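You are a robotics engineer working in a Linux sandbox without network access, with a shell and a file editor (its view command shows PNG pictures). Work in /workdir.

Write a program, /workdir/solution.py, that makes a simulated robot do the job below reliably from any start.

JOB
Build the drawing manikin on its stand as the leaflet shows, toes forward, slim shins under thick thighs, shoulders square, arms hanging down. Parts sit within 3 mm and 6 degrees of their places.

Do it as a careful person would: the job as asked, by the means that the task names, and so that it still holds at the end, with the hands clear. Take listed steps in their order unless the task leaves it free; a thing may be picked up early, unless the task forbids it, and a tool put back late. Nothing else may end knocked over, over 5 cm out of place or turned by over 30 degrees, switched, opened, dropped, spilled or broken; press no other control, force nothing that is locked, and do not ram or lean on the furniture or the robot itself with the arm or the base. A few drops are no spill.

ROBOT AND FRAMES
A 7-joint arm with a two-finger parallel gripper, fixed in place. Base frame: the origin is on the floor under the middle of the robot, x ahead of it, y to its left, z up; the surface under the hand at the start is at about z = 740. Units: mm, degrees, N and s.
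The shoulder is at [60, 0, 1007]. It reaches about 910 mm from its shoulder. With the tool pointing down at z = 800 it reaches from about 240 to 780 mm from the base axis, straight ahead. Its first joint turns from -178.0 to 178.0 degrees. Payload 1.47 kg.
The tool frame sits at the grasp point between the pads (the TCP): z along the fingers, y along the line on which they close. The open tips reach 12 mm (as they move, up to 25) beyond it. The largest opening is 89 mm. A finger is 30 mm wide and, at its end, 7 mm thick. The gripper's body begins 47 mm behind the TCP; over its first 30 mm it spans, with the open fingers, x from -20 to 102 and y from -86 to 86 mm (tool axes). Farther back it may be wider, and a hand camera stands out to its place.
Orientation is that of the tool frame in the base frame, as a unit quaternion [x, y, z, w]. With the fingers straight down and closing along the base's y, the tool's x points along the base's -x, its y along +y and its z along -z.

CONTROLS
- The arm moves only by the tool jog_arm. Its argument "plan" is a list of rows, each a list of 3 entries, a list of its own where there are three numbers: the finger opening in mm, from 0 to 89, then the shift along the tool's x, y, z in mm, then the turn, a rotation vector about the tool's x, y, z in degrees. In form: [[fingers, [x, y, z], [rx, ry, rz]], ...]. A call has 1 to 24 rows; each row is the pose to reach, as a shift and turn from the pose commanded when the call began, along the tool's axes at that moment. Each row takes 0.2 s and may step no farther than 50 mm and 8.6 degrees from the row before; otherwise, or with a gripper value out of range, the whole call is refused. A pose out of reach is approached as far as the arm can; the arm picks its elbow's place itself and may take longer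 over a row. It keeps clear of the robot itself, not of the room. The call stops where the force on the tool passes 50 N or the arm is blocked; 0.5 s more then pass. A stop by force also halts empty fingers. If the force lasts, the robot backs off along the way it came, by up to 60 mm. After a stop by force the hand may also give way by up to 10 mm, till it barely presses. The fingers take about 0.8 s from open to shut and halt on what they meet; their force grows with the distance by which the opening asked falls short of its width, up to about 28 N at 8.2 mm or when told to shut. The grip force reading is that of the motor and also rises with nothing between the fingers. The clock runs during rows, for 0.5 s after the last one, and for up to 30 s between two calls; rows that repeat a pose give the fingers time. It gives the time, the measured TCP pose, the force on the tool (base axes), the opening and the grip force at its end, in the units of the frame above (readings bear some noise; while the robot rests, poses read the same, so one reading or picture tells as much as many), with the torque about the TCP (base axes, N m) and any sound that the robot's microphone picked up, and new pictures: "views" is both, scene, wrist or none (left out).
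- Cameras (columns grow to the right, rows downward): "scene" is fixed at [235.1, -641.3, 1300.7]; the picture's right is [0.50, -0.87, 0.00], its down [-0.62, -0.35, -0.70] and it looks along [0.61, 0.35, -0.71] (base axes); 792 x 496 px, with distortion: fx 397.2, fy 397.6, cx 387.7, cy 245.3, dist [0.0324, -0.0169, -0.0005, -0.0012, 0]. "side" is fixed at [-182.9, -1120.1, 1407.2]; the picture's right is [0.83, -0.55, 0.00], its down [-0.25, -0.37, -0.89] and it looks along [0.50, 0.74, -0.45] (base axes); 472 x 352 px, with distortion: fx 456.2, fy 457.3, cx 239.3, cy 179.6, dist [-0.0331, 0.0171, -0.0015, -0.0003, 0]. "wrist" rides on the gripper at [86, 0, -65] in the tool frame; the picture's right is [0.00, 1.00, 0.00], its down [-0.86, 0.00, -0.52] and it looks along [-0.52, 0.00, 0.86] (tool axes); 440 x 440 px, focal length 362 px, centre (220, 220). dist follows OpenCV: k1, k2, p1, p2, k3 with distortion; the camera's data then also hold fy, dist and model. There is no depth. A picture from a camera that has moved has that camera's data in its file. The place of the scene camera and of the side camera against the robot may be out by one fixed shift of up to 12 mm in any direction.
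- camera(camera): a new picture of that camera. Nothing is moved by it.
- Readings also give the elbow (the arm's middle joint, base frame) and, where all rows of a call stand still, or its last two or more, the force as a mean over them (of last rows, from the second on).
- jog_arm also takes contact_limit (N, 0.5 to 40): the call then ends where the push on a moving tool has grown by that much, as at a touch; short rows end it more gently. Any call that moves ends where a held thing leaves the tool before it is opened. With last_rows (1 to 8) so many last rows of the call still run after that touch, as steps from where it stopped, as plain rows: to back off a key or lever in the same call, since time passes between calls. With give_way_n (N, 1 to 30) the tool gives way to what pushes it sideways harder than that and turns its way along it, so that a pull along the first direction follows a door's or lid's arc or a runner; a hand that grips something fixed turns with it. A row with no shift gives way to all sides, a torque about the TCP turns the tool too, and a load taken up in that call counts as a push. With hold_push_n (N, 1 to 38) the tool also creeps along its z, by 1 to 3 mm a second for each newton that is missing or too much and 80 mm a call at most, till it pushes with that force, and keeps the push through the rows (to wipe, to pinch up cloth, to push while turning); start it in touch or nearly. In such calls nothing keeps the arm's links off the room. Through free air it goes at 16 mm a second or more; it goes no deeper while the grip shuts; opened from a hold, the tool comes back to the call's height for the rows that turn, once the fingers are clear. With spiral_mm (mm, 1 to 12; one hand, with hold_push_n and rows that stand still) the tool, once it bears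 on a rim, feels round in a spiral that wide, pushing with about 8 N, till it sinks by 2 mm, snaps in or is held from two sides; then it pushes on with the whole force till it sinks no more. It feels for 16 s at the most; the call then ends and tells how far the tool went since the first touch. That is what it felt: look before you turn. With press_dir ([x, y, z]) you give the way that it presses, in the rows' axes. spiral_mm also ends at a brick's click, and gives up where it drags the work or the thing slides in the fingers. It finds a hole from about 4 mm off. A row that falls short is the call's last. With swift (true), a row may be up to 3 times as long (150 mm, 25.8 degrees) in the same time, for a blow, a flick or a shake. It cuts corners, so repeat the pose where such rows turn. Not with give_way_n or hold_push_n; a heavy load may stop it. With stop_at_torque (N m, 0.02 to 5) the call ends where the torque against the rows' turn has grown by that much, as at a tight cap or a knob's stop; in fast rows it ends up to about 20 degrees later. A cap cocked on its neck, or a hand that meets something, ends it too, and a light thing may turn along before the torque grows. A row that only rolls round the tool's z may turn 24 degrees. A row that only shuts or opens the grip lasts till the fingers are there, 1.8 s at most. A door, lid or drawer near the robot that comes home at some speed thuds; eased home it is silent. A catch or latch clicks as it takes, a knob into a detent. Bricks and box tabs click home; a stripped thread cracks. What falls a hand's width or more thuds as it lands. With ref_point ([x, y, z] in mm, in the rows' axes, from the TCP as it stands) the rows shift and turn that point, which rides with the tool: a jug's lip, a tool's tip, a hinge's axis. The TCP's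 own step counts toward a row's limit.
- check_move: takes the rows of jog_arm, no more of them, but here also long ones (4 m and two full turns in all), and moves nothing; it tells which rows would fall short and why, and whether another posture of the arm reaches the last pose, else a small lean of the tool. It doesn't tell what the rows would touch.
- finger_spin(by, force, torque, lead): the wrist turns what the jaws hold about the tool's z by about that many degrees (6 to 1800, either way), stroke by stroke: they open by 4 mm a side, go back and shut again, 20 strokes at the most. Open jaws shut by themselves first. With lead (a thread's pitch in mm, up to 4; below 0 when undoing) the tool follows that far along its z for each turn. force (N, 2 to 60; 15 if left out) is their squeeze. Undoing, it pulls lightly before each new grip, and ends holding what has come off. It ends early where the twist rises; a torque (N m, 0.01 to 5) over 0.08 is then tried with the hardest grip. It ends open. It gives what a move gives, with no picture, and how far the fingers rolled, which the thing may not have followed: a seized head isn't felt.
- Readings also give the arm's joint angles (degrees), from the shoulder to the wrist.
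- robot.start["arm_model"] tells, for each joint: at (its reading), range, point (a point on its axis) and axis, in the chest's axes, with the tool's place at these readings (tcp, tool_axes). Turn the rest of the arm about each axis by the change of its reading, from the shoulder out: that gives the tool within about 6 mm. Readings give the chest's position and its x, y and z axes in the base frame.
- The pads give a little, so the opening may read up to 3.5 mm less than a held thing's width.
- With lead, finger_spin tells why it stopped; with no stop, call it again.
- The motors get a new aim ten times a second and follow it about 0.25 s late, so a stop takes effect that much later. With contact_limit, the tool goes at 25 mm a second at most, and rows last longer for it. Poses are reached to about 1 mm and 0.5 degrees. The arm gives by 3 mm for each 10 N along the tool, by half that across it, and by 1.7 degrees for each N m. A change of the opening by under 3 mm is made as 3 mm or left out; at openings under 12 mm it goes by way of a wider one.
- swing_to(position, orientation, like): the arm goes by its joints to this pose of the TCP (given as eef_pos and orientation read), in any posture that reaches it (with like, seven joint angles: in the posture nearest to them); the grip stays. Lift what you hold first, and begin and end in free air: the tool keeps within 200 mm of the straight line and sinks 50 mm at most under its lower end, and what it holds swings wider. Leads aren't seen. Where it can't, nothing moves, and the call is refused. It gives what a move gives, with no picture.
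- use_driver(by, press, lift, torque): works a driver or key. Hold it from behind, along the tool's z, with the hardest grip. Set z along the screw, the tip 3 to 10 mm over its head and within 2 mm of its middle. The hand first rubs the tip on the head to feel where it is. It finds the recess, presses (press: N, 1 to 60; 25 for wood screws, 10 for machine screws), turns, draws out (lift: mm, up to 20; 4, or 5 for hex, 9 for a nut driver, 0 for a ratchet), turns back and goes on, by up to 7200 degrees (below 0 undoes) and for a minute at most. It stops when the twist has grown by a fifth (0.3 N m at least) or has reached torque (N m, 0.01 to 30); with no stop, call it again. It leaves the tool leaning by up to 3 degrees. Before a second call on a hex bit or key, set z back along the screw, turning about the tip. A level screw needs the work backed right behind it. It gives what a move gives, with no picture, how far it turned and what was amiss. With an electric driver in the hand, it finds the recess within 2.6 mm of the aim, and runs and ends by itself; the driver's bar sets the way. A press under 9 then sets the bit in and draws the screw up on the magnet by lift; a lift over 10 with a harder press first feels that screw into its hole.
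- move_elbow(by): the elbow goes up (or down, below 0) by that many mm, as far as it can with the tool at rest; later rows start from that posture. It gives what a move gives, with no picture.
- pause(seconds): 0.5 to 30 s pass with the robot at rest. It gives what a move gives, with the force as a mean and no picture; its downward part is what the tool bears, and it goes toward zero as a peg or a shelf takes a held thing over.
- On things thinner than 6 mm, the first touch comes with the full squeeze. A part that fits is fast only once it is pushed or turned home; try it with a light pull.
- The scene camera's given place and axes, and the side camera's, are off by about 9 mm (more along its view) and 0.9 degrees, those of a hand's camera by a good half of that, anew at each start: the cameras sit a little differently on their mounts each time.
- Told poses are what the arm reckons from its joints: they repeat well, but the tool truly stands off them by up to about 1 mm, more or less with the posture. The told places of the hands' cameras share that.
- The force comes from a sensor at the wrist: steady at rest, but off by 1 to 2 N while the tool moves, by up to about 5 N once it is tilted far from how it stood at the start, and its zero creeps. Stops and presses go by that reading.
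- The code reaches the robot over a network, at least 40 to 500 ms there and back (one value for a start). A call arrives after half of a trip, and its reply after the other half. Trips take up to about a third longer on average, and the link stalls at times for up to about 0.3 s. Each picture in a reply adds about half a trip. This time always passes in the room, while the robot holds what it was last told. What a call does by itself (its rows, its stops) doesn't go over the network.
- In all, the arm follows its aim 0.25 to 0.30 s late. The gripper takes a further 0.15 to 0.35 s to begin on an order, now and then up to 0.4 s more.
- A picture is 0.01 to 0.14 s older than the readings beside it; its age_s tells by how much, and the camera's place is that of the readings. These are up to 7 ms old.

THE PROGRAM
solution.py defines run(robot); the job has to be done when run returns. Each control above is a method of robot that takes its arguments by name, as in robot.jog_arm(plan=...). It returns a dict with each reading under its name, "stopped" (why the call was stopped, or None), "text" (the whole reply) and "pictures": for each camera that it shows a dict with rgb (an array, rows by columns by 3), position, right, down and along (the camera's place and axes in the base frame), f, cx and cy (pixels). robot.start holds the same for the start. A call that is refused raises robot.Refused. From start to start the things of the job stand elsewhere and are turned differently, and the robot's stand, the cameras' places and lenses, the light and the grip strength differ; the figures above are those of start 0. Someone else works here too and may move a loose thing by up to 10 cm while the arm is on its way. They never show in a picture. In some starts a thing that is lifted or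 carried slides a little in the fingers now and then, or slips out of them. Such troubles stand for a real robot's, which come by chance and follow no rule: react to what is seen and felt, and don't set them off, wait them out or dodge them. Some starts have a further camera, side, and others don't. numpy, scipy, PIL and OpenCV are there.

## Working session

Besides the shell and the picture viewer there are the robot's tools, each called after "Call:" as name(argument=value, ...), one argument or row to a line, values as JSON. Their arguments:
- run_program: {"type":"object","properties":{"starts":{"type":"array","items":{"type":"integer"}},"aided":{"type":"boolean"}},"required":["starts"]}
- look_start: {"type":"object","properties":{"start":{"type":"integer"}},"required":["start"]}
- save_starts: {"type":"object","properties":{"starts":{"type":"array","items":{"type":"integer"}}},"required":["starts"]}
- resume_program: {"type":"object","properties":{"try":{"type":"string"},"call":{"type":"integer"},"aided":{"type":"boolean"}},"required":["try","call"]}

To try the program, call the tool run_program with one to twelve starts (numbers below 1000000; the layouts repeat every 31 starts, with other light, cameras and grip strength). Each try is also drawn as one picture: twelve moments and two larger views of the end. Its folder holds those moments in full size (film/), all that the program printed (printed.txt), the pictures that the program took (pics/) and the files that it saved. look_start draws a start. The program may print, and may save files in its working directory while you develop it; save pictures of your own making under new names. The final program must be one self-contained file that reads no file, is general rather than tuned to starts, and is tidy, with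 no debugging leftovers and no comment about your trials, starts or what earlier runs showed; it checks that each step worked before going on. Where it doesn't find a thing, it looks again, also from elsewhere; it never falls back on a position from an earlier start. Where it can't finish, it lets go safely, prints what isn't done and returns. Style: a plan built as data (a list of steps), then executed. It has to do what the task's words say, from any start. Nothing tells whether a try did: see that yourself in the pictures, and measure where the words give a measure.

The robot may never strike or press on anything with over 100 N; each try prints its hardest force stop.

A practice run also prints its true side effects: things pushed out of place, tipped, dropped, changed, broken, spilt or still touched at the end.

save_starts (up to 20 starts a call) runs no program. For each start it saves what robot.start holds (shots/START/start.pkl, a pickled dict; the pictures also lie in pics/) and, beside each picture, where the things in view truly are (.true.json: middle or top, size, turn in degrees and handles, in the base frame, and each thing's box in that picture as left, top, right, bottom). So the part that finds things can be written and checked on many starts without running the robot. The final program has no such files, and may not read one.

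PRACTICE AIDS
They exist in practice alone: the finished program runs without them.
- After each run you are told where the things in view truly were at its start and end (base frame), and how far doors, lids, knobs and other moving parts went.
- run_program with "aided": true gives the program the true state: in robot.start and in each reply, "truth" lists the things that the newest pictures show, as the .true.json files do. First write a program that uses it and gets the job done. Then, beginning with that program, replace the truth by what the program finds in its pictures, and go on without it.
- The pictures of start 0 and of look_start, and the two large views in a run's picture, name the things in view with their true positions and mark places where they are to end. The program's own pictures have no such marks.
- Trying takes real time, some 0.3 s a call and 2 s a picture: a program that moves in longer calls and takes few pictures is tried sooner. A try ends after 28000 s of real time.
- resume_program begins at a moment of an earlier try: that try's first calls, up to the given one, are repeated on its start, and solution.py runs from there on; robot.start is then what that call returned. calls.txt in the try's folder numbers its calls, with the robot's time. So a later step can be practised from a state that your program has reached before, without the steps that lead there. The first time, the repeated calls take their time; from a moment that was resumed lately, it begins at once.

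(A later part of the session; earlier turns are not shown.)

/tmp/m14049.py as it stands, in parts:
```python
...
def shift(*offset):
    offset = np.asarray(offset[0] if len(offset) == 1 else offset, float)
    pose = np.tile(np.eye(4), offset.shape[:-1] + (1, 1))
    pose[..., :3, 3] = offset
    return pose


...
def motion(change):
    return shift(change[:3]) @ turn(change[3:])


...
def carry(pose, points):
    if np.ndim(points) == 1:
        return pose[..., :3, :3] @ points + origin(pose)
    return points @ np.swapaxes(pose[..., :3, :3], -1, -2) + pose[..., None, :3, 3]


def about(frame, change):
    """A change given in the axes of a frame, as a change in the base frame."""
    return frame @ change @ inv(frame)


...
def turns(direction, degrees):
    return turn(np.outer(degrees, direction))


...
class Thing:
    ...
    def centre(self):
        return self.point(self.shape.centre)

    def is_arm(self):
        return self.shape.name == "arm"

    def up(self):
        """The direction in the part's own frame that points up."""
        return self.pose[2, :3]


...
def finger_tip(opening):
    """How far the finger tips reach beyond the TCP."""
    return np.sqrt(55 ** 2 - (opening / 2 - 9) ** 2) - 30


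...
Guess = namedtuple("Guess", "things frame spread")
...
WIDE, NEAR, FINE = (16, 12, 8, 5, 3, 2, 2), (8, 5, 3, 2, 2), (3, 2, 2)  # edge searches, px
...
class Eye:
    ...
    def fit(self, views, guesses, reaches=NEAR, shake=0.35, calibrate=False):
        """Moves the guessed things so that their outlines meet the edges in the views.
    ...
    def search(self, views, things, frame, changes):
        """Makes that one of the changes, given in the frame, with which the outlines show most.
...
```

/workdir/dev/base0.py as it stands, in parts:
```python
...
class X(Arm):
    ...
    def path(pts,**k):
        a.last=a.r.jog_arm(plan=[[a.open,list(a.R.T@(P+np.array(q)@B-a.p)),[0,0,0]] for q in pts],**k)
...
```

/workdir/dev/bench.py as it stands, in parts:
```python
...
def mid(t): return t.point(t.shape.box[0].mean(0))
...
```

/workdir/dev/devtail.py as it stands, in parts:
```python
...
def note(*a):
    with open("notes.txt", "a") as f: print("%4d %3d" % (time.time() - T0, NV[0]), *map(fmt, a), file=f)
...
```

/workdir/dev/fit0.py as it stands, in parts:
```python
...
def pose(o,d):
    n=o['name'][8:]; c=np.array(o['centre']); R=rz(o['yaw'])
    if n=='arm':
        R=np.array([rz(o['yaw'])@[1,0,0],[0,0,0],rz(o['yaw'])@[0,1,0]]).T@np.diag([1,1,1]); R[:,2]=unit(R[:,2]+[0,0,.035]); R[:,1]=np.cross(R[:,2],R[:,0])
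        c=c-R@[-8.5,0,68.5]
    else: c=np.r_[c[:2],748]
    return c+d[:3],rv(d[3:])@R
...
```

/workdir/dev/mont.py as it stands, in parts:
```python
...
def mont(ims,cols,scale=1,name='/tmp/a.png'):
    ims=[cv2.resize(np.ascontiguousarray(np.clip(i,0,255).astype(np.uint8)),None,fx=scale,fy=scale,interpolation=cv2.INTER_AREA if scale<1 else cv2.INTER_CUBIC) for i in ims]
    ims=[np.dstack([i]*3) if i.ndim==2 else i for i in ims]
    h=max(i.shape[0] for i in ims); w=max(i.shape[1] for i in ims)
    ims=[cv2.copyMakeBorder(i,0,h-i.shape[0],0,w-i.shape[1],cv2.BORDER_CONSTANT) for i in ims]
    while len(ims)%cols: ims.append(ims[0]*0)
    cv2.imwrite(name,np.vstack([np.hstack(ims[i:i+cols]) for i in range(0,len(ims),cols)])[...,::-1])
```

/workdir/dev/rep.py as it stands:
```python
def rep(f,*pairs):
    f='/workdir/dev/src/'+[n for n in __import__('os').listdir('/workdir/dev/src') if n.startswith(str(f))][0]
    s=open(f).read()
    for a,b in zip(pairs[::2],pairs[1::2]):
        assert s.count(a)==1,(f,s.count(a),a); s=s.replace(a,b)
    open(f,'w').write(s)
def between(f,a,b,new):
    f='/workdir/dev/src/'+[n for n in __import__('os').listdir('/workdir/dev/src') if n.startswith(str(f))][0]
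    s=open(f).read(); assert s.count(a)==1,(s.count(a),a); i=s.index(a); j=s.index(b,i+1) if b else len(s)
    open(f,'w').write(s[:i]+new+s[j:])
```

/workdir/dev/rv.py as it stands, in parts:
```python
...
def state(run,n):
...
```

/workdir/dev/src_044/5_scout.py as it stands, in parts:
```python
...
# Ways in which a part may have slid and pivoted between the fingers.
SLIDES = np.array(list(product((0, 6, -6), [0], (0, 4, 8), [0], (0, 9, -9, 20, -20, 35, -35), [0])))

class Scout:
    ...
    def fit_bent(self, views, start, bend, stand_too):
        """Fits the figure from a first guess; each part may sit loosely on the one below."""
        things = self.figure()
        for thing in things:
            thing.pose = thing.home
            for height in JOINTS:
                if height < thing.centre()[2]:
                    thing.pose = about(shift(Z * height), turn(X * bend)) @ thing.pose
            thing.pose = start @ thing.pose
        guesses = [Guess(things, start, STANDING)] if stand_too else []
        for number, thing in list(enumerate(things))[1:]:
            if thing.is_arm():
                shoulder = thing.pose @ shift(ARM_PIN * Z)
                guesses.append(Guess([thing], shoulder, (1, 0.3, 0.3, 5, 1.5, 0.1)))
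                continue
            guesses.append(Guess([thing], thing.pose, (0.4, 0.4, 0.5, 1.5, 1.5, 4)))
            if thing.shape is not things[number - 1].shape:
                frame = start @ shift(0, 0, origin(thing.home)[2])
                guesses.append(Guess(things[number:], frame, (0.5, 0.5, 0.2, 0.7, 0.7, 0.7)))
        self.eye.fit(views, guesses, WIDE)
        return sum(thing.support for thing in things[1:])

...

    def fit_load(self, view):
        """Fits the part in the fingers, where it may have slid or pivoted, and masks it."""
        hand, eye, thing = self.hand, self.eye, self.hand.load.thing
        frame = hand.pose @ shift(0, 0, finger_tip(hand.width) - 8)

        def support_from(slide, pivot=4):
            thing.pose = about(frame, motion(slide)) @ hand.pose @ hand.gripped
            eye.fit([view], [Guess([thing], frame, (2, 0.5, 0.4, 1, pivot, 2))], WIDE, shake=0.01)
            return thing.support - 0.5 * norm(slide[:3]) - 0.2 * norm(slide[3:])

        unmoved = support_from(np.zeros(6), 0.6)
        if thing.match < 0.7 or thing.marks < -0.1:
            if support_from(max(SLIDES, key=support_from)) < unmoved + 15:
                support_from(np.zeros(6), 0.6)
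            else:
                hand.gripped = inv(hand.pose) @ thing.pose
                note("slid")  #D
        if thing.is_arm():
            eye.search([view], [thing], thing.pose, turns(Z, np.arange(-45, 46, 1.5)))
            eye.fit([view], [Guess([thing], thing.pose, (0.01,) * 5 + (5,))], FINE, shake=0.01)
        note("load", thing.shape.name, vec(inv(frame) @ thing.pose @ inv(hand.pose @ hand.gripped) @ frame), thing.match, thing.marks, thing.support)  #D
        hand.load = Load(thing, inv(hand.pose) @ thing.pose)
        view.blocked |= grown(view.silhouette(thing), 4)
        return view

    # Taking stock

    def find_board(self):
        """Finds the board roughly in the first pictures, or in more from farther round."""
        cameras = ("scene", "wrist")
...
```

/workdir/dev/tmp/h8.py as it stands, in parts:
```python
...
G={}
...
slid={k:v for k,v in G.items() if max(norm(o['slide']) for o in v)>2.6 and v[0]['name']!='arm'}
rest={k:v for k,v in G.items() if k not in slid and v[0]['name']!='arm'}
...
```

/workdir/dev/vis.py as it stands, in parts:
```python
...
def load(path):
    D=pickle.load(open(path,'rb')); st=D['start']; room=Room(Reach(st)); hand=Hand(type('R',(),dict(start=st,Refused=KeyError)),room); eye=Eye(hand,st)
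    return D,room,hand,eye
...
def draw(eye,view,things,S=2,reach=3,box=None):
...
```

```bash
cd /workdir/dev; cat > tmp/h9.py <<'EOF'
import sys; sys.path.insert(0,'/workdir/dev/tmp')
from h8 import *
R={}
for k,v in list(rest.items())+list(slid.items()):
    o=v[0] if k in rest else v[min(2,len(v)-1)]
    b,view=state(o['run'],o['n']); h=b.hand; t=h.load.thing; g=v[0]['gripped']
    frame=h.pose@shift(0,0,finger_tip(h.width)-8); t.pose=h.pose@g; c0=t.centre()
    b.scout.eye.fit([view],[Guess([t],frame,(2,0.5,0.4,1,0.6,2))],WIDE,shake=0.01)
    m=(t.centre()-c0)@h.pose[:3,:3]
    R.setdefault(o['name'],[]).append((k,k in slid,m,o['slide'],t.match,t.marks,o['down'],t.up()))
pickle.dump(R,open('tmp/first.pkl','wb'))
for n,r in R.items():
    a=np.array([x[2] for x in r if not x[1]]); s=np.array([x[3] for x in r if not x[1]])
    print(n,len(a),'fit mean',a.mean(0),'sd',a.std(0),'truth mean',s.mean(0),'sd',s.std(0))
    for x in r:
        if norm(x[2][[0,2]])>1.3 or x[1]: print('    ',*x[0],x[1],x[2],x[3],'%.2f %.2f %.0f'%x[4:7],x[7])
EOF
export OMP_NUM_THREADS=1; timeout 560 python tmp/h9.py
```

```text
foot 92 fit mean [-0.14 -0.06  0.01] sd [0.66 0.17 0.18] truth mean [0.15 0.   0.08] sd [0.66 0.5  0.42]
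     036_55 16 False [-2.21 -0.1   0.25] [-0.07  0.44  0.08] 0.95 0.64 0 [-0.  0.  1.]
     036_55 21 False [-2.56 -0.14  0.15] [-0.93 -0.    0.11] 0.89 0.64 0 [-0.01 -0.01  1.  ]
     037_1 21 False [-2.41 -0.11  0.19] [-2.17  0.25 -0.29] 1.00 0.63 0 [ 0. -0.  1.]
     039_1 21 False [-2.34 -0.06  0.22] [-2.11 -0.59  0.18] 1.00 0.63 0 [0. 0. 1.]
     036_62 21 True [ 3.91  0.06 -0.01] [3.37 1.42 0.23] 0.89 0.66 0 [-0.   -0.01  1.  ]
     036_62 90 True [ 2.89  0.05 -0.42] [ 2.4   1.3  -0.32] 0.83 0.66 0 [ 0.   -0.01  1.  ]
     037_10 24 True [-2.63 -0.03  0.21] [-2.72 -0.25  0.21] 0.95 0.63 0 [ 0. -0.  1.]
     037_101 21 True [ 2.9   0.01 -0.34] [ 3.14 -0.46  0.07] 0.79 0.67 0 [-0.   -0.01  1.  ]
     037_18 21 True [-3.12 -0.15  0.18] [-3.32  0.12 -0.04] 0.94 0.62 0 [-0. -0.  1.]
     037_2 36 True [ 5.52 -0.21 -0.3 ] [ 4.76 -0.21  0.08] 0.86 0.67 0 [ 0.01 -0.    1.  ]
     039_115 21 True [-2.   -0.13  0.15] [-2.55  0.55  0.54] 0.94 0.62 0 [-0.  0.  1.]
     044_105 29 True [-4.54 -0.06  0.48] [-4.31  0.12  0.36] 1.00 0.64 0 [-0.    0.01  1.  ]
     044_127 26 True [-2.37 -0.    0.15] [-2.49  0.45 -0.08] 0.97 0.63 0 [0. 0. 1.]
shin 86 fit mean [ 0.07 -0.04 -0.03] sd [0.37 0.13 0.12] truth mean [-0.08  0.01 -0.02] sd [0.55 0.48 0.45]
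     037_103 52 False [-1.28  0.01 -0.28] [-0.36  0.09 -0.8 ] 0.94 0.73 60 [ 0.01 -0.03  1.  ]
     044_117 26 False [ 1.63  0.26 -0.07] [ 0.85 -0.5   0.11] 0.82 -0.54 0 [-0.01  0.01  1.  ]
     036_55 26 True [0.41 0.17 0.06] [-0.02 -1.08  0.06] 0.70 0.67 0 [-0.  0.  1.]
     036_59 37 True [-2.04 -0.06 -0.12] [-0.53  0.22 -2.66] 0.88 -0.38 0 [ 0.01 -0.    1.  ]
     037_101 56 True [-1.37  0.06 -0.82] [-0.5   0.38 -2.57] 0.84 0.67 0 [ 0.01 -0.02  1.  ]
     037_18 44 True [-2.25 -0.24 -0.62] [-0.23  0.07 -2.82] 0.91 0.67 0 [-0.01  0.01  1.  ]
     037_21 67 True [ 2.61 -0.3  -0.24] [ 4.    0.22 -2.88] 0.91 0.69 44 [0.   0.01 1.  ]
     039_107 37 True [-4.28 -0.51 -0.36] [-0.79  0.37 -7.2 ] 0.90 0.00 0 [0.01 0.01 1.  ]
     044_121 67 True [-3.52  0.04 -0.97] [ 0.28 -0.35 -4.01] 0.67 0.64 0 [-0.03  0.01  1.  ]
thigh 86 fit mean [-0.01 -0.03  0.04] sd [0.25 0.15 0.13] truth mean [ 0.03 -0.04 -0.09] sd [0.57 0.48 0.38]
     037_1 49 True [-3.09 -0.58 -0.76] [-0.33 -0.24 -4.79] 0.50 0.24 0 [-0.01  0.03  1.  ]
     037_21 78 True [-4.73  0.48 -0.8 ] [-0.25 -0.6  -4.3 ] 0.52 0.55 0 [ 0.01 -0.01  1.  ]
     039_1 46 True [-2.29 -0.27 -0.62] [-1.15  0.04 -2.39] 0.74 0.58 0 [ 0.   -0.02  1.  ]
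     039_1 52 True [-3.1  -0.23 -0.99] [ 0.18  0.31 -3.59] 0.71 0.69 0 [0.01 0.03 1.  ]
     039_115 58 True [-2.84 -0.07 -0.92] [-1.13 -0.49 -2.84] 0.84 0.58 0 [ 0.02 -0.01  1.  ]
     044_105 74 True [-1.19 -0.68 -0.1 ] [ 1.96  0.1  -6.39] 0.94 -0.44 0 [ 0.   -0.03  1.  ]
     044_119 49 True [-2.29 -0.03 -0.26] [-0.84 -0.58 -4.79] 0.77 -0.50 0 [ 0. -0.  1.]
     044_123 58 True [-2.08 -0.43 -1.49] [ 0.62 -1.12 -3.5 ] 0.93 0.50 0 [-0.02 -0.04  1.  ]
hips 42 fit mean [-0.1  -0.02  0.18] sd [0.28 0.13 0.28] truth mean [-0.08 -0.01 -0.07] sd [0.56 0.5  0.48]
     036_62 119 True [0.77 0.11 2.74] [-0.46 -0.62  3.69] 0.94 0.40 0 [-0.    0.01  1.  ]
     037_1 55 True [0.99 0.21 1.68] [-0.55  0.29  4.51] 0.85 0.08 15 [-0.02 -0.01  1.  ]
     039_107 55 True [ 2.41 -0.39  1.36] [ 0.09 -0.02  6.27] 0.85 -0.30 0 [0.03 0.03 1.  ]
     044_105 101 True [2.08 0.48 0.83] [ 0.02 -0.18  5.21] 0.79 -0.18 0 [-0.02  0.02  1.  ]
waist ball 42 fit mean [-0.24 -0.02  0.26] sd [0.35 0.15 0.18] truth mean [ 0.2  -0.07 -0.14] sd [0.55 0.54 0.38]
     037_18 92 True [1.94 0.35 0.87] [-0.82  0.21  3.6 ] 0.71 0.56 0 [-0.  0.  1.]
     039_108 61 True [2.05 0.19 1.38] [ 0.15 -1.19  3.91] 0.92 0.07 0 [-0.01  0.    1.  ]
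     044_123 104 True [1.35 0.07 1.54] [-1.01  0.06  3.4 ] 0.98 0.10 0 [ 0.01 -0.    1.  ]
chest 38 fit mean [ 0.23 -0.06 -0.17] sd [0.31 0.16 0.26] truth mean [-0.22 -0.18 -0.12] sd [0.64 0.49 0.37]
     036_60 87 True [1.82 0.77 1.4 ] [ 0.39 -0.28  4.02] 0.62 0.07 0 [-0.   -0.01  1.  ]
     037_10 69 True [ 1.8  -0.08  2.89] [0.48 0.71 4.84] 0.64 0.47 0 [0.01 0.   1.  ]
     037_101 85 True [ 1.56 -0.03  3.14] [0.31 0.16 5.3 ] 0.73 0.62 0 [ 0.01 -0.    1.  ]
     039_1 84 True [-5.96  0.2   1.5 ] [-6.32 -0.55  1.49] 0.88 -0.57 75 [ 0.03 -0.    1.  ]
     039_115 81 True [1.5  0.17 2.02] [-0.16 -0.38  3.41] 0.68 0.32 0 [0.01 0.   1.  ]
     044_117 61 True [1.67 0.36 2.31] [ 0.08 -0.73  3.71] 0.62 0.46 0 [-0.  0.  1.]
     044_119 81 True [1.95 0.09 3.08] [-0.42  0.01  4.8 ] 0.78 0.31 0 [ 0.01 -0.    1.  ]
     044_5048 143 True [-3.53 -0.16  2.62] [-4.69 -0.29  3.51] 0.82 0.62 0 [0. 0. 1.]
head 44 fit mean [-0.   -0.04  0.17] sd [0.33 0.12 0.17] truth mean [ 0.02 -0.13  0.02] sd [0.49 0.55 0.44]
     036_59 72 True [-0.54 -0.46 -0.47] [-0.01 -0.73 -1.41] 0.77 0.00 0 [ 0.05 -0.07  1.  ]
```

```bash
cd /workdir/dev; cat rep.py; cat > tmp/e1.py <<'EOF'
import sys; sys.path.insert(0,'/workdir/dev')
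from rep import *
between(5,'    def fit_load(self, view):','        if thing.is_arm():\n            eye.search([view], [thing], thing.pose, turns(Z, np.arange(-45','''    def fit_load(self, view):
        """Fits the part in the fingers, and masks it.

        One view hardly tells how far off the part is. If it is not where it was gripped,
        it is taken to have slid along its length, unless another slide fits much better.
        """
        hand, eye, thing = self.hand, self.eye, self.hand.load.thing
        frame = hand.pose @ shift(0, 0, finger_tip(hand.width) - 8)
        length = np.eye(6)[1 if thing.shape.name == "foot" else 2]

        def support_from(slide, pivot=4, play=5):
            thing.pose = about(frame, motion(slide)) @ hand.pose @ hand.gripped
            guesses = [Guess([thing], frame, (2 / (1 + play / 3), 0.5, 0.4, 1, pivot, 2)),
                       Guess([thing], thing.pose, play * length + 0.01)]
            eye.fit([view], guesses, WIDE, shake=0.01)
            return thing.support - 0.5 * norm(slide[:3]) - 0.2 * norm(slide[3:])

        support_from(np.zeros(6), 0.6, 0)
        if norm(thing.centre() - carry(hand.pose @ hand.gripped, thing.shape.centre)) > 1.2:
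            support_from(np.zeros(6), 0.6)
            hand.gripped = inv(hand.pose) @ thing.pose
        if thing.match < 0.7 or thing.marks < -0.1:
            unmoved = thing.support
            if support_from(max(SLIDES, key=support_from)) < unmoved + 15:
                support_from(np.zeros(6), 0.6, 0)
            else:
                hand.gripped = inv(hand.pose) @ thing.pose
                note("slid")  #D
''')
rep(5,'SLIDES = np.array(list(product((0, 6, -6), [0], (0, 4, 8), [0], (0, 9, -9, 20, -20, 35, -35), [0])))',
'''SLIDES = np.array(list(product((0, 6, -6), [0], (0, 4, -4, 8, -8),
                               [0], (0, 9, -9, 20, -20, 35, -35), [0])))''')
EOF
cp src/5_scout.py tmp/5_before_slide.py; python tmp/e1.py; sed -n 95,135p src/5_scout.py; export OMP_NUM_THREADS=1; timeout 560 python tmp/h8.py s
```

```text
def rep(f,*pairs):
    f='/workdir/dev/src/'+[n for n in __import__('os').listdir('/workdir/dev/src') if n.startswith(str(f))][0]
    s=open(f).read()
    for a,b in zip(pairs[::2],pairs[1::2]):
        assert s.count(a)==1,(f,s.count(a),a); s=s.replace(a,b)
    open(f,'w').write(s)
def between(f,a,b,new):
    f='/workdir/dev/src/'+[n for n in __import__('os').listdir('/workdir/dev/src') if n.startswith(str(f))][0]
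    s=open(f).read(); assert s.count(a)==1,(s.count(a),a); i=s.index(a); j=s.index(b,i+1) if b else len(s)
    open(f,'w').write(s[:i]+new+s[j:])
            thing.pose = thing.home
            for height in JOINTS:
                if height < thing.centre()[2]:
                    thing.pose = about(shift(Z * height), turn(X * bend)) @ thing.pose
            thing.pose = start @ thing.pose
        guesses = [Guess(things, start, STANDING)] if stand_too else []
        for number, thing in list(enumerate(things))[1:]:
            if thing.is_arm():
                shoulder = thing.pose @ shift(ARM_PIN * Z)
                guesses.append(Guess([thing], shoulder, (1, 0.3, 0.3, 5, 1.5, 0.1)))
                continue
            guesses.append(Guess([thing], thing.pose, (0.4, 0.4, 0.5, 1.5, 1.5, 4)))
            if thing.shape is not things[number - 1].shape:
                frame = start @ shift(0, 0, origin(thing.home)[2])
                guesses.append(Guess(things[number:], frame, (0.5, 0.5, 0.2, 0.7, 0.7, 0.7)))
        self.eye.fit(views, guesses, WIDE)
        return sum(thing.support for thing in things[1:])

    def misfit(self, thing):
        """How far, in mm and degrees, a mounted part is from its place."""
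        error = inv(self.room.stand.pose @ thing.home) @ thing.pose
        slim = thing.shape.round or thing.is_arm()
        turned = angle(axis(error, 2), Z) if slim else norm(turn_vector(error))
        return norm(carry(error, thing.shape.centre) - thing.shape.centre), turned

    def in_place(self, thing):
        return np.less(self.misfit(thing), (2.5, 5.5)).all()

    def stays(self, thing):
        """Whether the last fit found a mounted part, and near enough to its place to go on."""
        return thing.support > -15 and self.misfit(thing)[0] < 7

    def fit_load(self, view):
        """Fits the part in the fingers, and masks it.

        One view hardly tells how far off the part is. If it is not where it was gripped,
        it is taken to have slid along its length, unless another slide fits much better.
        """
        hand, eye, thing = self.hand, self.eye, self.hand.load.thing
        frame = hand.pose @ shift(0, 0, finger_tip(hand.width) - 8)
        length = np.eye(6)[1 if thing.shape.name == "foot" else 2]
036_55 26 shin         0 | [0.1 0.3] e[ 0.2 -0.2] 0.83 0.51 | [0.3 0.3] e[ 0.1 -0.1] 0.86 0.41 | [-0.   0.1] e[ 0.4 -0. ] 0.70 0.67 0s
036_59 37 shin         0 | [-0.  -3.2] e[-0.2  0.1] 1.00 0.50 | [-0.  -3.3] e[-0.2  0.1] 1.00 0.50 | [-0.5 -2.7] e[ 0.2 -0.4] 1.00 0.40 0s
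036_59 72 head         0 | [-0.2 -1.8] e[-0.2  1.2] 0.75 0.00 | [-0.3 -0.8] e[-0.3  0.4] 0.78 0.00 | [-0.  -1.4] e[-0.5  0.9] 0.79 0.00 0s
036_60 87 chest        0 | [-0.5  4.2] e[ 0.9 -0.4] 0.70 0.79 | [0.  4.4] e[ 0.5 -0.6] 0.65 0.81 | [0.4 4. ] e[-0.2 -0.2] 0.63 0.79 17s
036_62 21 foot         0 | [-0.   0.7] e[ 0.8 -0.8] 0.97 0.66 | [-0.   0.7] e[ 0.7 -0.9] 0.88 0.66 | [3.4 0.2] e[ 0.6 -0.3] 0.90 0.66 0s
036_62 90 foot         0 | [2.3 0.3] e[ 0.6 -0.7] 0.80 0.66 | [ 2.7 -0.4] e[ 0.3 -0.2] 0.87 0.66 | [ 2.4 -0.3] e[ 0.7 -0.4] 0.84 0.66 0s
036_62 119 hips         0 | [-0.5  0.6] e[ 0.7 -0.6] 1.00 0.60 | [-0.8  3.5] e[ 1. -0.] 0.96 0.70 | [-0.5  3.7] e[ 0.5 -0.2] 0.97 0.52 0s
037_1 49 thigh        0 | [ 0.5 -4.9] e[-0.6  0.4] 0.76 0.72 | [ 0.3 -4.8] e[-0.4  0.4] 0.76 0.73 | [-0.3 -4.8] e[0.1 0.4] 0.66 0.68 4s
037_1 55 hips        15 | [ 1.1 -0. ] e[-0.9  0.2] 1.00 0.50 | [0.7 0.4] e[-0.7  0. ] 0.98 0.43 | [-0.6  4.5] e[-0.8  0.4] 0.98 0.48 0s
037_10 24 foot         0 | [-2.9  0.5] e[ 0.1 -0.2] 0.97 0.63 | [-2.3  0.3] e[-0.7  0.3] 0.97 0.63 | [-2.7  0.2] e[-0.3  0.3] 0.97 0.63 0s
037_10 69 chest        0 | [-0.3 -0.4] e[0.8 0.1] 0.77 0.57 | [ 0.5 -0.5] e[-0.1  0.4] 0.76 0.70 | [0.5 4.8] e[-0.2 -0.2] 0.75 0.72 0s
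037_101 21 foot         0 | [ 2.5 -0.3] e[0.3 0.1] 0.87 0.67 | [3.  0.1] e[-0.1 -0.6] 0.81 0.67 | [3.1 0.1] e[-0.2 -0.6] 0.79 0.67 0s
037_101 56 shin         0 | [ 0.3 -2.8] e[0.  0.5] 0.86 0.73 | [ 0.4 -1.8] e[-0.1 -0.5] 0.93 0.41 | [-0.5 -2.6] e[0.8 0.3] 0.88 0.72 0s
037_101 85 chest        0 | [0.  0.1] e[0.3 0. ] 0.81 0.74 | [-0.2  4.8] e[ 0.6 -0.1] 0.83 0.68 | [0.3 5.3] e[-0.1 -0.6] 0.75 0.78 0s
037_18 21 foot         0 | [-3.1  0.3] e[-0.1  0. ] 0.94 0.62 | [-3.2  0.4] e[-0.4  0.1] 0.97 0.62 | [-3.3 -0. ] e[-0.1  0.5] 0.91 0.62 0s
037_18 44 shin         0 | [ 0.3 -2.9] e[-0.4  0.4] 0.92 0.71 | [-0.5 -2.7] e[0.5 0.2] 0.92 0.71 | [-0.2 -2.8] e[0.2 0.3] 0.95 0.62 0s
037_18 92 waist ball   0 | [-0.8  3.1] e[0.  0.6] 0.99 0.63 | [-0.5  2.8] e[-0.1  0.8] 0.78 0.63 | [-0.8  3.6] e[0.2 0. ] 0.77 0.63 0s
037_2 36 foot         0 | [ 3.6 -0.3] e[-0.3 -0.1] 0.89 0.67 | [5.7 0.4] e[-0.1 -0.9] 0.93 0.67 | [4.8 0.1] e[ 0.9 -0.6] 0.88 0.67 0s
037_21 67 shin        45 | [ 3.5 -3.3] e[ 0.9 -0.2] 0.94 0.79 | [ 3.7 -3.4] e[ 0.7 -0.1] 1.00 0.79 | [ 4.  -2.9] e[ 0.6 -0.7] 0.94 0.69 0s
037_21 78 thigh        0 | [-0.4  0.1] e[ 0.3 -0.1] 0.87 0.64 | [-0.2 -4.3] e[-0.   0.6] 0.80 0.50 | [-0.2 -4.3] e[-0.   0.6] 0.71 0.56 0s
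039_1 46 thigh        0 | [-1.2 -2.3] e[ 0.9 -0.1] 0.77 0.51 | [-0.9 -2.5] e[0.5 0.3] 0.77 0.60 | [-1.1 -2.4] e[0.7 0.2] 0.73 0.55 0s
039_1 52 thigh        0 | [-0.2 -3.8] e[-0.1  0.4] 0.76 0.70 | [ 0.7 -3.2] e[-1.  -0.2] 0.76 0.70 | [ 0.2 -3.6] e[-0.6  0.3] 0.70 0.70 5s
039_1 84 chest       75 | [-5.8  2.4] e[-1.  -0.4] 1.00 0.71 | [-5.8  2. ] e[-0.1 -1.1] 0.84 0.72 | [-6.3  1.5] e[ 0.1 -0. ] 0.89 0.71 13s
039_107 37 shin         0 | [-0.9 -7. ] e[ 1.3 -0.4] 0.86 0.00 | [-0.8 -6.8] e[ 1.1 -0.7] 0.98 0.00 | [-0.8 -7.2] e[ 1.1 -0.4] 1.00 0.00 0s
039_107 55 hips         0 | [ 0. -0.] e[ 0.2 -0.1] 0.91 0.64 | [-0.3  5.5] e[0.2 0.6] 0.92 0.76 | [0.1 6.3] e[-0.2 -0.3] 0.84 0.80 0s
039_108 61 waist ball   0 | [0.3 4.8] e[-1.2  0.2] 1.00 0.63 | [-0.1  4.3] e[-1.1  0.9] 0.94 0.63 | [0.2 3.9] e[-1.3  1.3] 0.98 0.63 0s
039_115 21 foot         0 | [-0.3 -0.3] e[-0.3  0.6] 0.88 0.62 | [-2.1 -0.2] e[-0.1  0.4] 0.97 0.62 | [-2.5  0.5] e[ 0.3 -0.1] 0.88 0.62 0s
039_115 58 thigh        0 | [-1.9 -3.3] e[1.3 0.5] 0.74 0.64 | [-0.9 -2.6] e[ 0.5 -0.2] 0.81 0.64 | [-1.1 -2.8] e[0.6 0. ] 0.86 0.54 0s
039_115 81 chest        0 | [-0.4 -0.6] e[1.  0.3] 0.72 0.81 | [-0.8  3.6] e[ 1.5 -0.8] 0.83 0.60 | [-0.2  3.4] e[ 0.7 -0.5] 0.61 0.38 8s
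044_105 29 foot         0 | [-3.8  0.8] e[-0.9 -0.1] 1.00 0.64 | [-4.1  0.5] e[-1.   0.6] 0.97 0.64 | [-4.3  0.4] e[-0.8  0.7] 0.97 0.64 0s
044_105 74 thigh        0 | [ 1.7 -6.6] e[-1.7  2.6] 1.00 0.00 | [ 2.1 -6.2] e[-1.8  2.1] 1.00 0.00 | [ 2.  -6.4] e[-1.7  2.4] 1.00 0.00 0s
044_105 101 hips         0 | [-0.4  5.5] e[ 0.4 -0.3] 0.85 0.79 | [-0.4  4.7] e[0.4 0.7] 0.87 0.79 | [0.  5.2] e[-0.1  0.1] 0.76 0.79 0s
044_117 61 chest        0 | [0.8 4. ] e[-0.1 -0.2] 0.82 0.70 | [0.6 3.6] e[ 0.2 -0. ] 0.78 0.50 | [0.1 3.7] e[0.4 0.1] 0.78 0.83 0s
044_119 49 thigh        0 | [-0.2  0.3] e[ 0.1 -0.2] 0.91 0.62 | [-0.5 -4.8] e[0.5 0.1] 1.00 0.00 | [-0.8 -4.8] e[0.6 0.1] 1.00 0.00 0s
044_119 81 chest        0 | [-0.3  4.7] e[ 0.7 -0. ] 0.90 0.63 | [-0.2  4.7] e[ 0.7 -0.1] 0.87 0.63 | [-0.4  4.8] e[ 0.9 -0.1] 0.83 0.57 0s
044_121 67 shin         0 | [0.2 0.2] e[-0.1 -0.2] 0.85 0.75 | [ 0.1 -1.1] e[-0.1 -0.5] 0.82 0.50 | [ 0.3 -4. ] e[-0.3 -0.1] 0.79 0.60 0s
044_123 58 thigh        0 | [-0.2 -4.1] e[0.5 0.6] 0.99 0.50 | [ 0.1 -3.8] e[0.2 0.3] 0.99 0.50 | [ 0.6 -3.5] e[-0.2 -0.1] 0.98 0.50 0s
044_123 104 waist ball   0 | [-0.8  3.2] e[0.2 0.4] 1.00 0.66 | [-0.6  3.2] e[-0.3  0.7] 0.96 0.66 | [-1.   3.4] e[0.1 0.4] 0.99 0.66 0s
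044_127 26 foot         0 | [-0.5 -0.1] e[0.1 0.2] 0.97 0.63 | [-2.9 -0.5] e[0.4 0.6] 0.96 0.20 | [-2.5 -0.1] e[-0.1  0.4] 0.97 0.63 0s
044_5048 143 chest        0 | [-5.1  3.9] e[ 0.9 -0.6] 0.82 0.77 | [-5.1  4. ] e[ 0.7 -0.6] 0.88 0.66 | [-4.7  3.5] e[ 0.4 -0.1] 0.83 0.66 0s
40 rms [0.6  0.57 0.57] n>2 1 n>3 0
```

```bash
cd /workdir/dev; export OMP_NUM_THREADS=1; (timeout 560 python tmp/h8.py r 0 2 > tmp/r0.txt &  timeout 560 python tmp/h8.py r 1 2 > tmp/r1.txt; wait); cat tmp/r0.txt tmp/r1.txt
```

```text
036_53 69 chest        0 | [-0.7  0.1] e[ 0.7 -0.1] 0.69 0.76 | [-0.4  0. ] e[0.3 0.2] 0.85 0.45 | [-0.4 -0.1] e[-1.5  2.9] 0.69 0.44 11s
036_55 16 foot         0 | [-0.1  0.1] e[-2.2  0.2] 0.95 0.64 | [-1.2 -0. ] e[-1.4  0.7] 1.00 0.64 | [-0.4 -0.1] e[-2.2  0.7] 0.92 0.64 0s
036_59 66 chest        0 | [-0.3 -0.8] e[-1.7  3.1] 0.82 0.44 | [-0.6 -0.6] e[-1.2  2.7] 0.93 0.44 | [-0.2 -0.9] e[-1.3  2.7] 0.85 0.50 5s
039_109 72 head         0 | [-0.1  0.6] e[-0.4 -0.2] 0.87 0.00 | [-0.4  0.2] e[0.1 0.1] 0.91 0.00 | [-0.1  0.5] e[-0.3 -0.1] 0.85 0.00 0s
215 rms [0.64 0.54 0.54] n>2 4 n>3 0
039_109 66 chest        0 | [-0.8  0.3] e[ 0.6 -0. ] 0.74 0.67 | [-0.6  0.2] e[0.3 0.2] 0.82 0.65 | [-0.5  0.1] e[0.2 0.2] 0.68 0.67 8s
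044_118 61 hips        15 | [-0.1  0.1] e[0.4 0. ] 0.72 0.31 | [-0.   0.3] e[ 0.4 -0.1] 0.70 0.19 | [-0.2  0.1] e[ 7.9 -5.5] 0.96 -0.13 6s
215 rms [0.8  0.52 0.56] n>2 2 n>3 1
```

```bash
cd /workdir/dev; cat > tmp/h10.py <<'EOF'
import sys; sys.path.insert(0,'/workdir/dev/tmp')
from h8 import *
arms={k:v for k,v in G.items() if v[0]['name']=='arm'}
R=[]
for k,v in list(arms.items())[int(sys.argv[1])::2]:
    g=v[0]['gripped']; out=[]
    for o in v[:3]:
        b,view=state(o['run'],o['n']); b.hand.gripped=g
        logged=b.hand.load.thing.pose.copy()
        b.scout.fit_load(view); t=b.hand.load.thing
        changed=b.hand.gripped is not g; g=b.hand.gripped
        e=(mid(t)-o['centre'])@b.hand.pose[:3,:3]; s=(t.centre()-carry(b.hand.pose@v[0]['gripped'],t.shape.centre))@b.hand.pose[:3,:3]
        out.append((o['slide'],e,s,t.match,t.marks,changed))
    R.append(out[-1][1])
    if any(x[-1] for x in out) or norm(out[-1][0])>2.8: print(*k,'%3.0f'%v[0]['down'],*['| %s s%s e%s %.2f %.2f %d'%(s0.round(1),s[[0,2]].round(1),e[[0,2]].round(1),m,mk,c) for s0,e,s,m,mk,c in out[::2]],flush=True)
R=np.array(R); print(len(R),R.mean(0),R.std(0))
EOF
export OMP_NUM_THREADS=1; (timeout 560 python tmp/h10.py 0 > tmp/r0.txt &  timeout 560 python tmp/h10.py 1 > tmp/r1.txt; wait); cat tmp/r0.txt tmp/r1.txt
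```

```text
036_54 96  90 | [-0.4  0.  -1. ] s[-0.   0.2] e[0.4 0.4] 1.00 0.02 0 | [-0.6 -0.6 -0.7] s[ 0.6 -1.4] e[ 1.2 -1.2] 0.96 0.10 1
037_1 83   9 | [ 0.5 -0.5  2.8] s[0.5 0.3] e[-0.1 -2.8] 0.99 0.00 0
037_1 110   2 | [ 4.8 -0.2  2.2] s[5.1 1. ] e[ 0.2 -1.1] 0.98 0.61 1
037_1 168   2 | [0.6 0.1 1.6] s[1.5 0.7] e[ 0.9 -1. ] 1.00 0.52 1
037_21 110  90 | [-0.1 -0.1  2.3] s[-1.4  3.9] e[-1.3  2.1] 0.99 0.54 1 | [-0.3  0.2  1.8] s[-1.1  3.5] e[-0.9  2.4] 1.00 0.58 0
039_109 84  18 | [ 1.7 -0.5  3.3] s[0.6 0.2] e[-2.4  2. ] 1.00 0.40 0
039_115 100  90 | [-0.4  0.4  1.8] s[-0.   0.8] e[0.3 0.1] 0.97 -0.06 0 | [-0.7 -0.2  2.3] s[-0.7  2.3] e[-0.   0.4] 1.00 0.06 1
044_105 154  90 | [ 0.8 -0.3  1.5] s[-0.1  0.8] e[-0.9 -1.7] 0.99 0.18 0 | [ 0.3 -0.3  1.3] s[-0.2  1.3] e[-0.5 -1. ] 1.00 0.78 0
044_5048 155  90 | [-0.   0.1  2. ] s[-0.4  0.9] e[-0.4  0.4] 1.00 0.80 0 | [-0.1 -0.8  2.8] s[-0.5  1. ] e[-0.5 -0.2] 0.88 0.49 0
62 [ 0.1  -0.1  -0.13] [0.72 0.55 0.79]
036_55 80  90 | [-0.8  0.1  3. ] s[-0.8  1.4] e[ 0.1 -2. ] 0.97 0.48 1 | [-1.3  0.   3. ] s[-1.3  2.4] e[ 0.1 -1. ] 1.00 0.84 0
036_59 88  90 | [0.7 0.1 4.4] s[-0.7  0.1] e[-1.4 -4.3] 0.79 0.70 0 | [-0.4  0.2  4.5] s[-0.5 -0.2] e[-0.2 -4.6] 0.79 0.49 0
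036_62 149  90 | [-1.4 -0.4  1.6] s[-0.7  1.2] e[0.8 0. ] 0.98 0.77 1 | [-1.6  0.1  1.4] s[-0.9  1.5] e[0.7 0.5] 1.00 0.57 0
036_71 90  90 | [-0.1 -0.5  1.7] s[-0.4  0.7] e[-0.3 -0.4] 0.93 0.67 0 | [-0.8 -0.5  1.4] s[-0.5  1.2] e[0.2 0.5] 0.97 0.59 0
037_1 93   2 | [10.5 -0.1  4.5] s[10.7  3.8] e[-0.2  0. ] 1.00 0.66 1
037_1 113   2 | [ 2.8 -0.1  1.4] s[3.  0.8] e[ 0.1 -0.5] 0.97 0.67 1
037_1 139   1 | [2.5 0.1 1.4] s[2.1 0.8] e[-0.5 -0.2] 0.96 0.78 1
037_1 151   2 | [-0.9  1.3  2. ] s[0.4 1. ] e[ 0.9 -0.6] 1.00 0.58 1
037_1 207  90 | [ 0.3 -0.7  0.6] s[-0.6  3.2] e[-1.   2.7] 0.93 0.26 1 | [0.4 0.3 0.4] s[-0.8  2.7] e[-1.3  1.6] 0.95 0.32 1
037_102 88  90 | [-0.5 -0.4  1.7] s[-0.   0.7] e[ 0.5 -0.3] 0.94 0.70 0 | [0.1 0.4 1.1] s[-0.1  0.7] e[-0.2  0.3] 1.00 0.08 0
037_103 100  90 | [-0.4 -0.6  0.5] s[-1.3  0.3] e[-0.9 -0.2] 0.97 0.73 1 | [-0.2  0.3  0.3] s[-1.3  0.3] e[-1.1 -0.1] 0.99 0.52 0
039_114 97  90 | [-0.6 -0.3  1.2] s[-0.7  1. ] e[-0.1 -0.8] 0.98 0.81 1 | [-1.   0.3  1.3] s[-0.8  1.5] e[ 0.2 -0.7] 0.99 0.86 0
044_119 100  90 | [-0.   0.3  3. ] s[0.3 0.4] e[0.2 0.4] 1.00 0.05 0 | [-0.8  0.8  2.8] s[0.2 0.4] e[0.9 0.7] 1.00 0.04 0
044_121 155  90 | [-0.7  0.2  1.7] s[-1.3  2.1] e[-0.7  0.9] 0.97 0.56 1 | [-0.8  0.7  1.2] s[-1.2  1.8] e[-0.6  1.3] 1.00 0.24 0
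62 [ 0.06 -0.15 -0.05] [0.65 0.56 0.89]
```

```bash
cd /workdir/dev; cat > tmp/h11.py <<'EOF'
import sys; sys.path.insert(0,'/workdir/dev/tmp')
from h8 import *
import bench
for run,n0,i in [('036_53',69,2),('036_59',66,0),('044_118',61,2),('037_21',110,0),('037_1',207,0),('036_59',88,0)]:
    v=G[run,n0]; o=v[i]; b,view=state(run,o['n']); h=b.hand; t=h.load.thing; g=v[0]['gripped']; eye=b.scout.eye
    frame=h.pose@shift(0,0,finger_tip(h.width)-8); length=np.eye(6)[2]
    def sf(slide,pivot=4,play=5):
        t.pose=about(frame,motion(slide))@h.pose@g
        eye.fit([view],[Guess([t],frame,(2/(1+play/3),.5,.4,1,pivot,2)),Guess([t],t.pose,play*length+.01)],WIDE,shake=.01)
        return t.support-.5*norm(slide[:3])-.2*norm(slide[3:]),slide[[0,2,4]],(mid(t)-o['centre'])@h.pose[:3,:3],t.match,t.marks
    print(run,o['n'],t.shape.name,'truth slide',o['slide']); print('  base',*map(fmt,sf(np.zeros(6),.6,0)))
    for r in sorted((sf(s) for s in SLIDES),key=lambda r:-r[0])[:4]: print('     ',*map(fmt,r))
EOF
OMP_NUM_THREADS=1 python tmp/h11.py
```

```text
036_53 71 chest truth slide [-0.42  0.9  -0.09]
  base 39.00 [0. 0. 0.] [ 0.3  -0.45  0.36] 0.62 0.33
      56.00 [-6 -8  0] [-1.53 -0.9   2.89] 0.69 0.44
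      55.20 [ 6 -8 -9] [ 0.69 -0.91 -0.22] 0.63 0.76
      53.20 [-6 -8  9] [-1.45 -0.91  2.81] 0.68 0.44
      52.59 [-6  4 -9] [-1.53 -0.91  2.87] 0.67 0.44
036_59 66 chest truth slide [-0.26  0.02 -0.76]
  base 38.00 [0. 0. 0.] [ 0.53 -0.38  0.56] 0.54 0.56
      99.59 [-6 -4 -9] [-1.68 -0.15  3.1 ] 0.84 0.44
      96.00 [-6 -8  0] [-1.51 -0.18  3.02] 0.82 0.44
      92.00 [ -6   0 -20] [-1.77 -0.16  3.24] 0.81 0.44
      92.00 [ -6  -8 -20] [-1.55 -0.16  2.77] 0.83 0.46
044_118 63 hips truth slide [-0.17  0.51  0.14]
  base 58.00 [0. 0. 0.] [ 0.59 -0.56 -0.02] 0.67 0.25
      141.20 [ 6 -8 -9] [ 7.77 -0.03 -5.35] 0.95 -0.10
      119.20 [ 6 -8  9] [ 9.43 -0.75 -7.4 ] 0.90 -0.19
      110.39 [ -6  -4 -35] [ 3.4  -0.71 -0.34] 0.86 0.08
      107.59 [ 6 -4 -9] [ 4.81 -0.72 -2.1 ] 0.86 0.11
037_21 110 arm truth slide [-0.08 -0.1   2.35]
  base 157.00 [0. 0. 0.] [-0.05  0.11 -0.92] 1.00 -0.39
      181.39 [6 4 0] [-1.28  0.2   1.66] 0.99 0.12
      180.59 [ 6  4 -9] [-0.69  0.16  0.58] 1.00 0.14
      180.00 [0 4 0] [-1.21  0.2   1.51] 0.99 0.10
      179.39 [-6  4  0] [-1.17  0.19  1.44] 0.99 0.14
037_1 207 arm truth slide [ 0.34 -0.72  0.56]
  base 135.00 [0. 0. 0.] [-0.01  0.55  0.01] 0.93 -0.43
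      166.39 [6 4 0] [-0.98  0.58  2.51] 0.93 0.25
      163.59 [ 6  4 -9] [-0.41  0.56  1.27] 0.92 0.24
      155.20 [ 0  4 -9] [-0.9   0.6   2.14] 0.95 -0.19
      152.00 [0 4 0] [-0.94  0.6   2.23] 0.94 -0.19
036_59 88 arm truth slide [0.72 0.06 4.44]
  base 123.00 [0. 0. 0.] [-1.4  -0.33 -4.26] 0.79 0.74
      214.00 [0 4 0] [-1.2  -0.17 -0.18] 0.99 0.74
      212.20 [0 4 9] [-1.2  -0.17 -0.19] 0.99 0.74
      211.20 [0 8 9] [-2.24 -0.17  1.67] 0.98 0.75
      210.39 [-6  4  0] [-1.24 -0.17 -0.12] 0.99 0.74
```

```bash
cd /workdir/dev; cat > tmp/h12.py <<'EOF'
import sys; sys.path.insert(0,'/workdir/dev/tmp')
from h8 import *
ims=[]
for run,n0,i in [('036_59',66,0),('044_118',61,2),('036_53',69,2)]:
    v=G[run,n0]; o=v[i]
    for k in (0,1):
        b,view=state(run,o['n']); h=b.hand; t=h.load.thing; h.gripped=g=v[0]['gripped']; eye=b.scout.eye
        bl=view.blocked.copy()
        if k: b.scout.fit_load(view); view.blocked=bl
        else: t.pose=h.pose@g
        ims.append(np.ascontiguousarray(draw(eye,view,[t],S=1)))
mont(ims[::2]+ims[1::2],3)
EOF
OMP_NUM_THREADS=1 python tmp/h12.py
```

```text
(no output)
```

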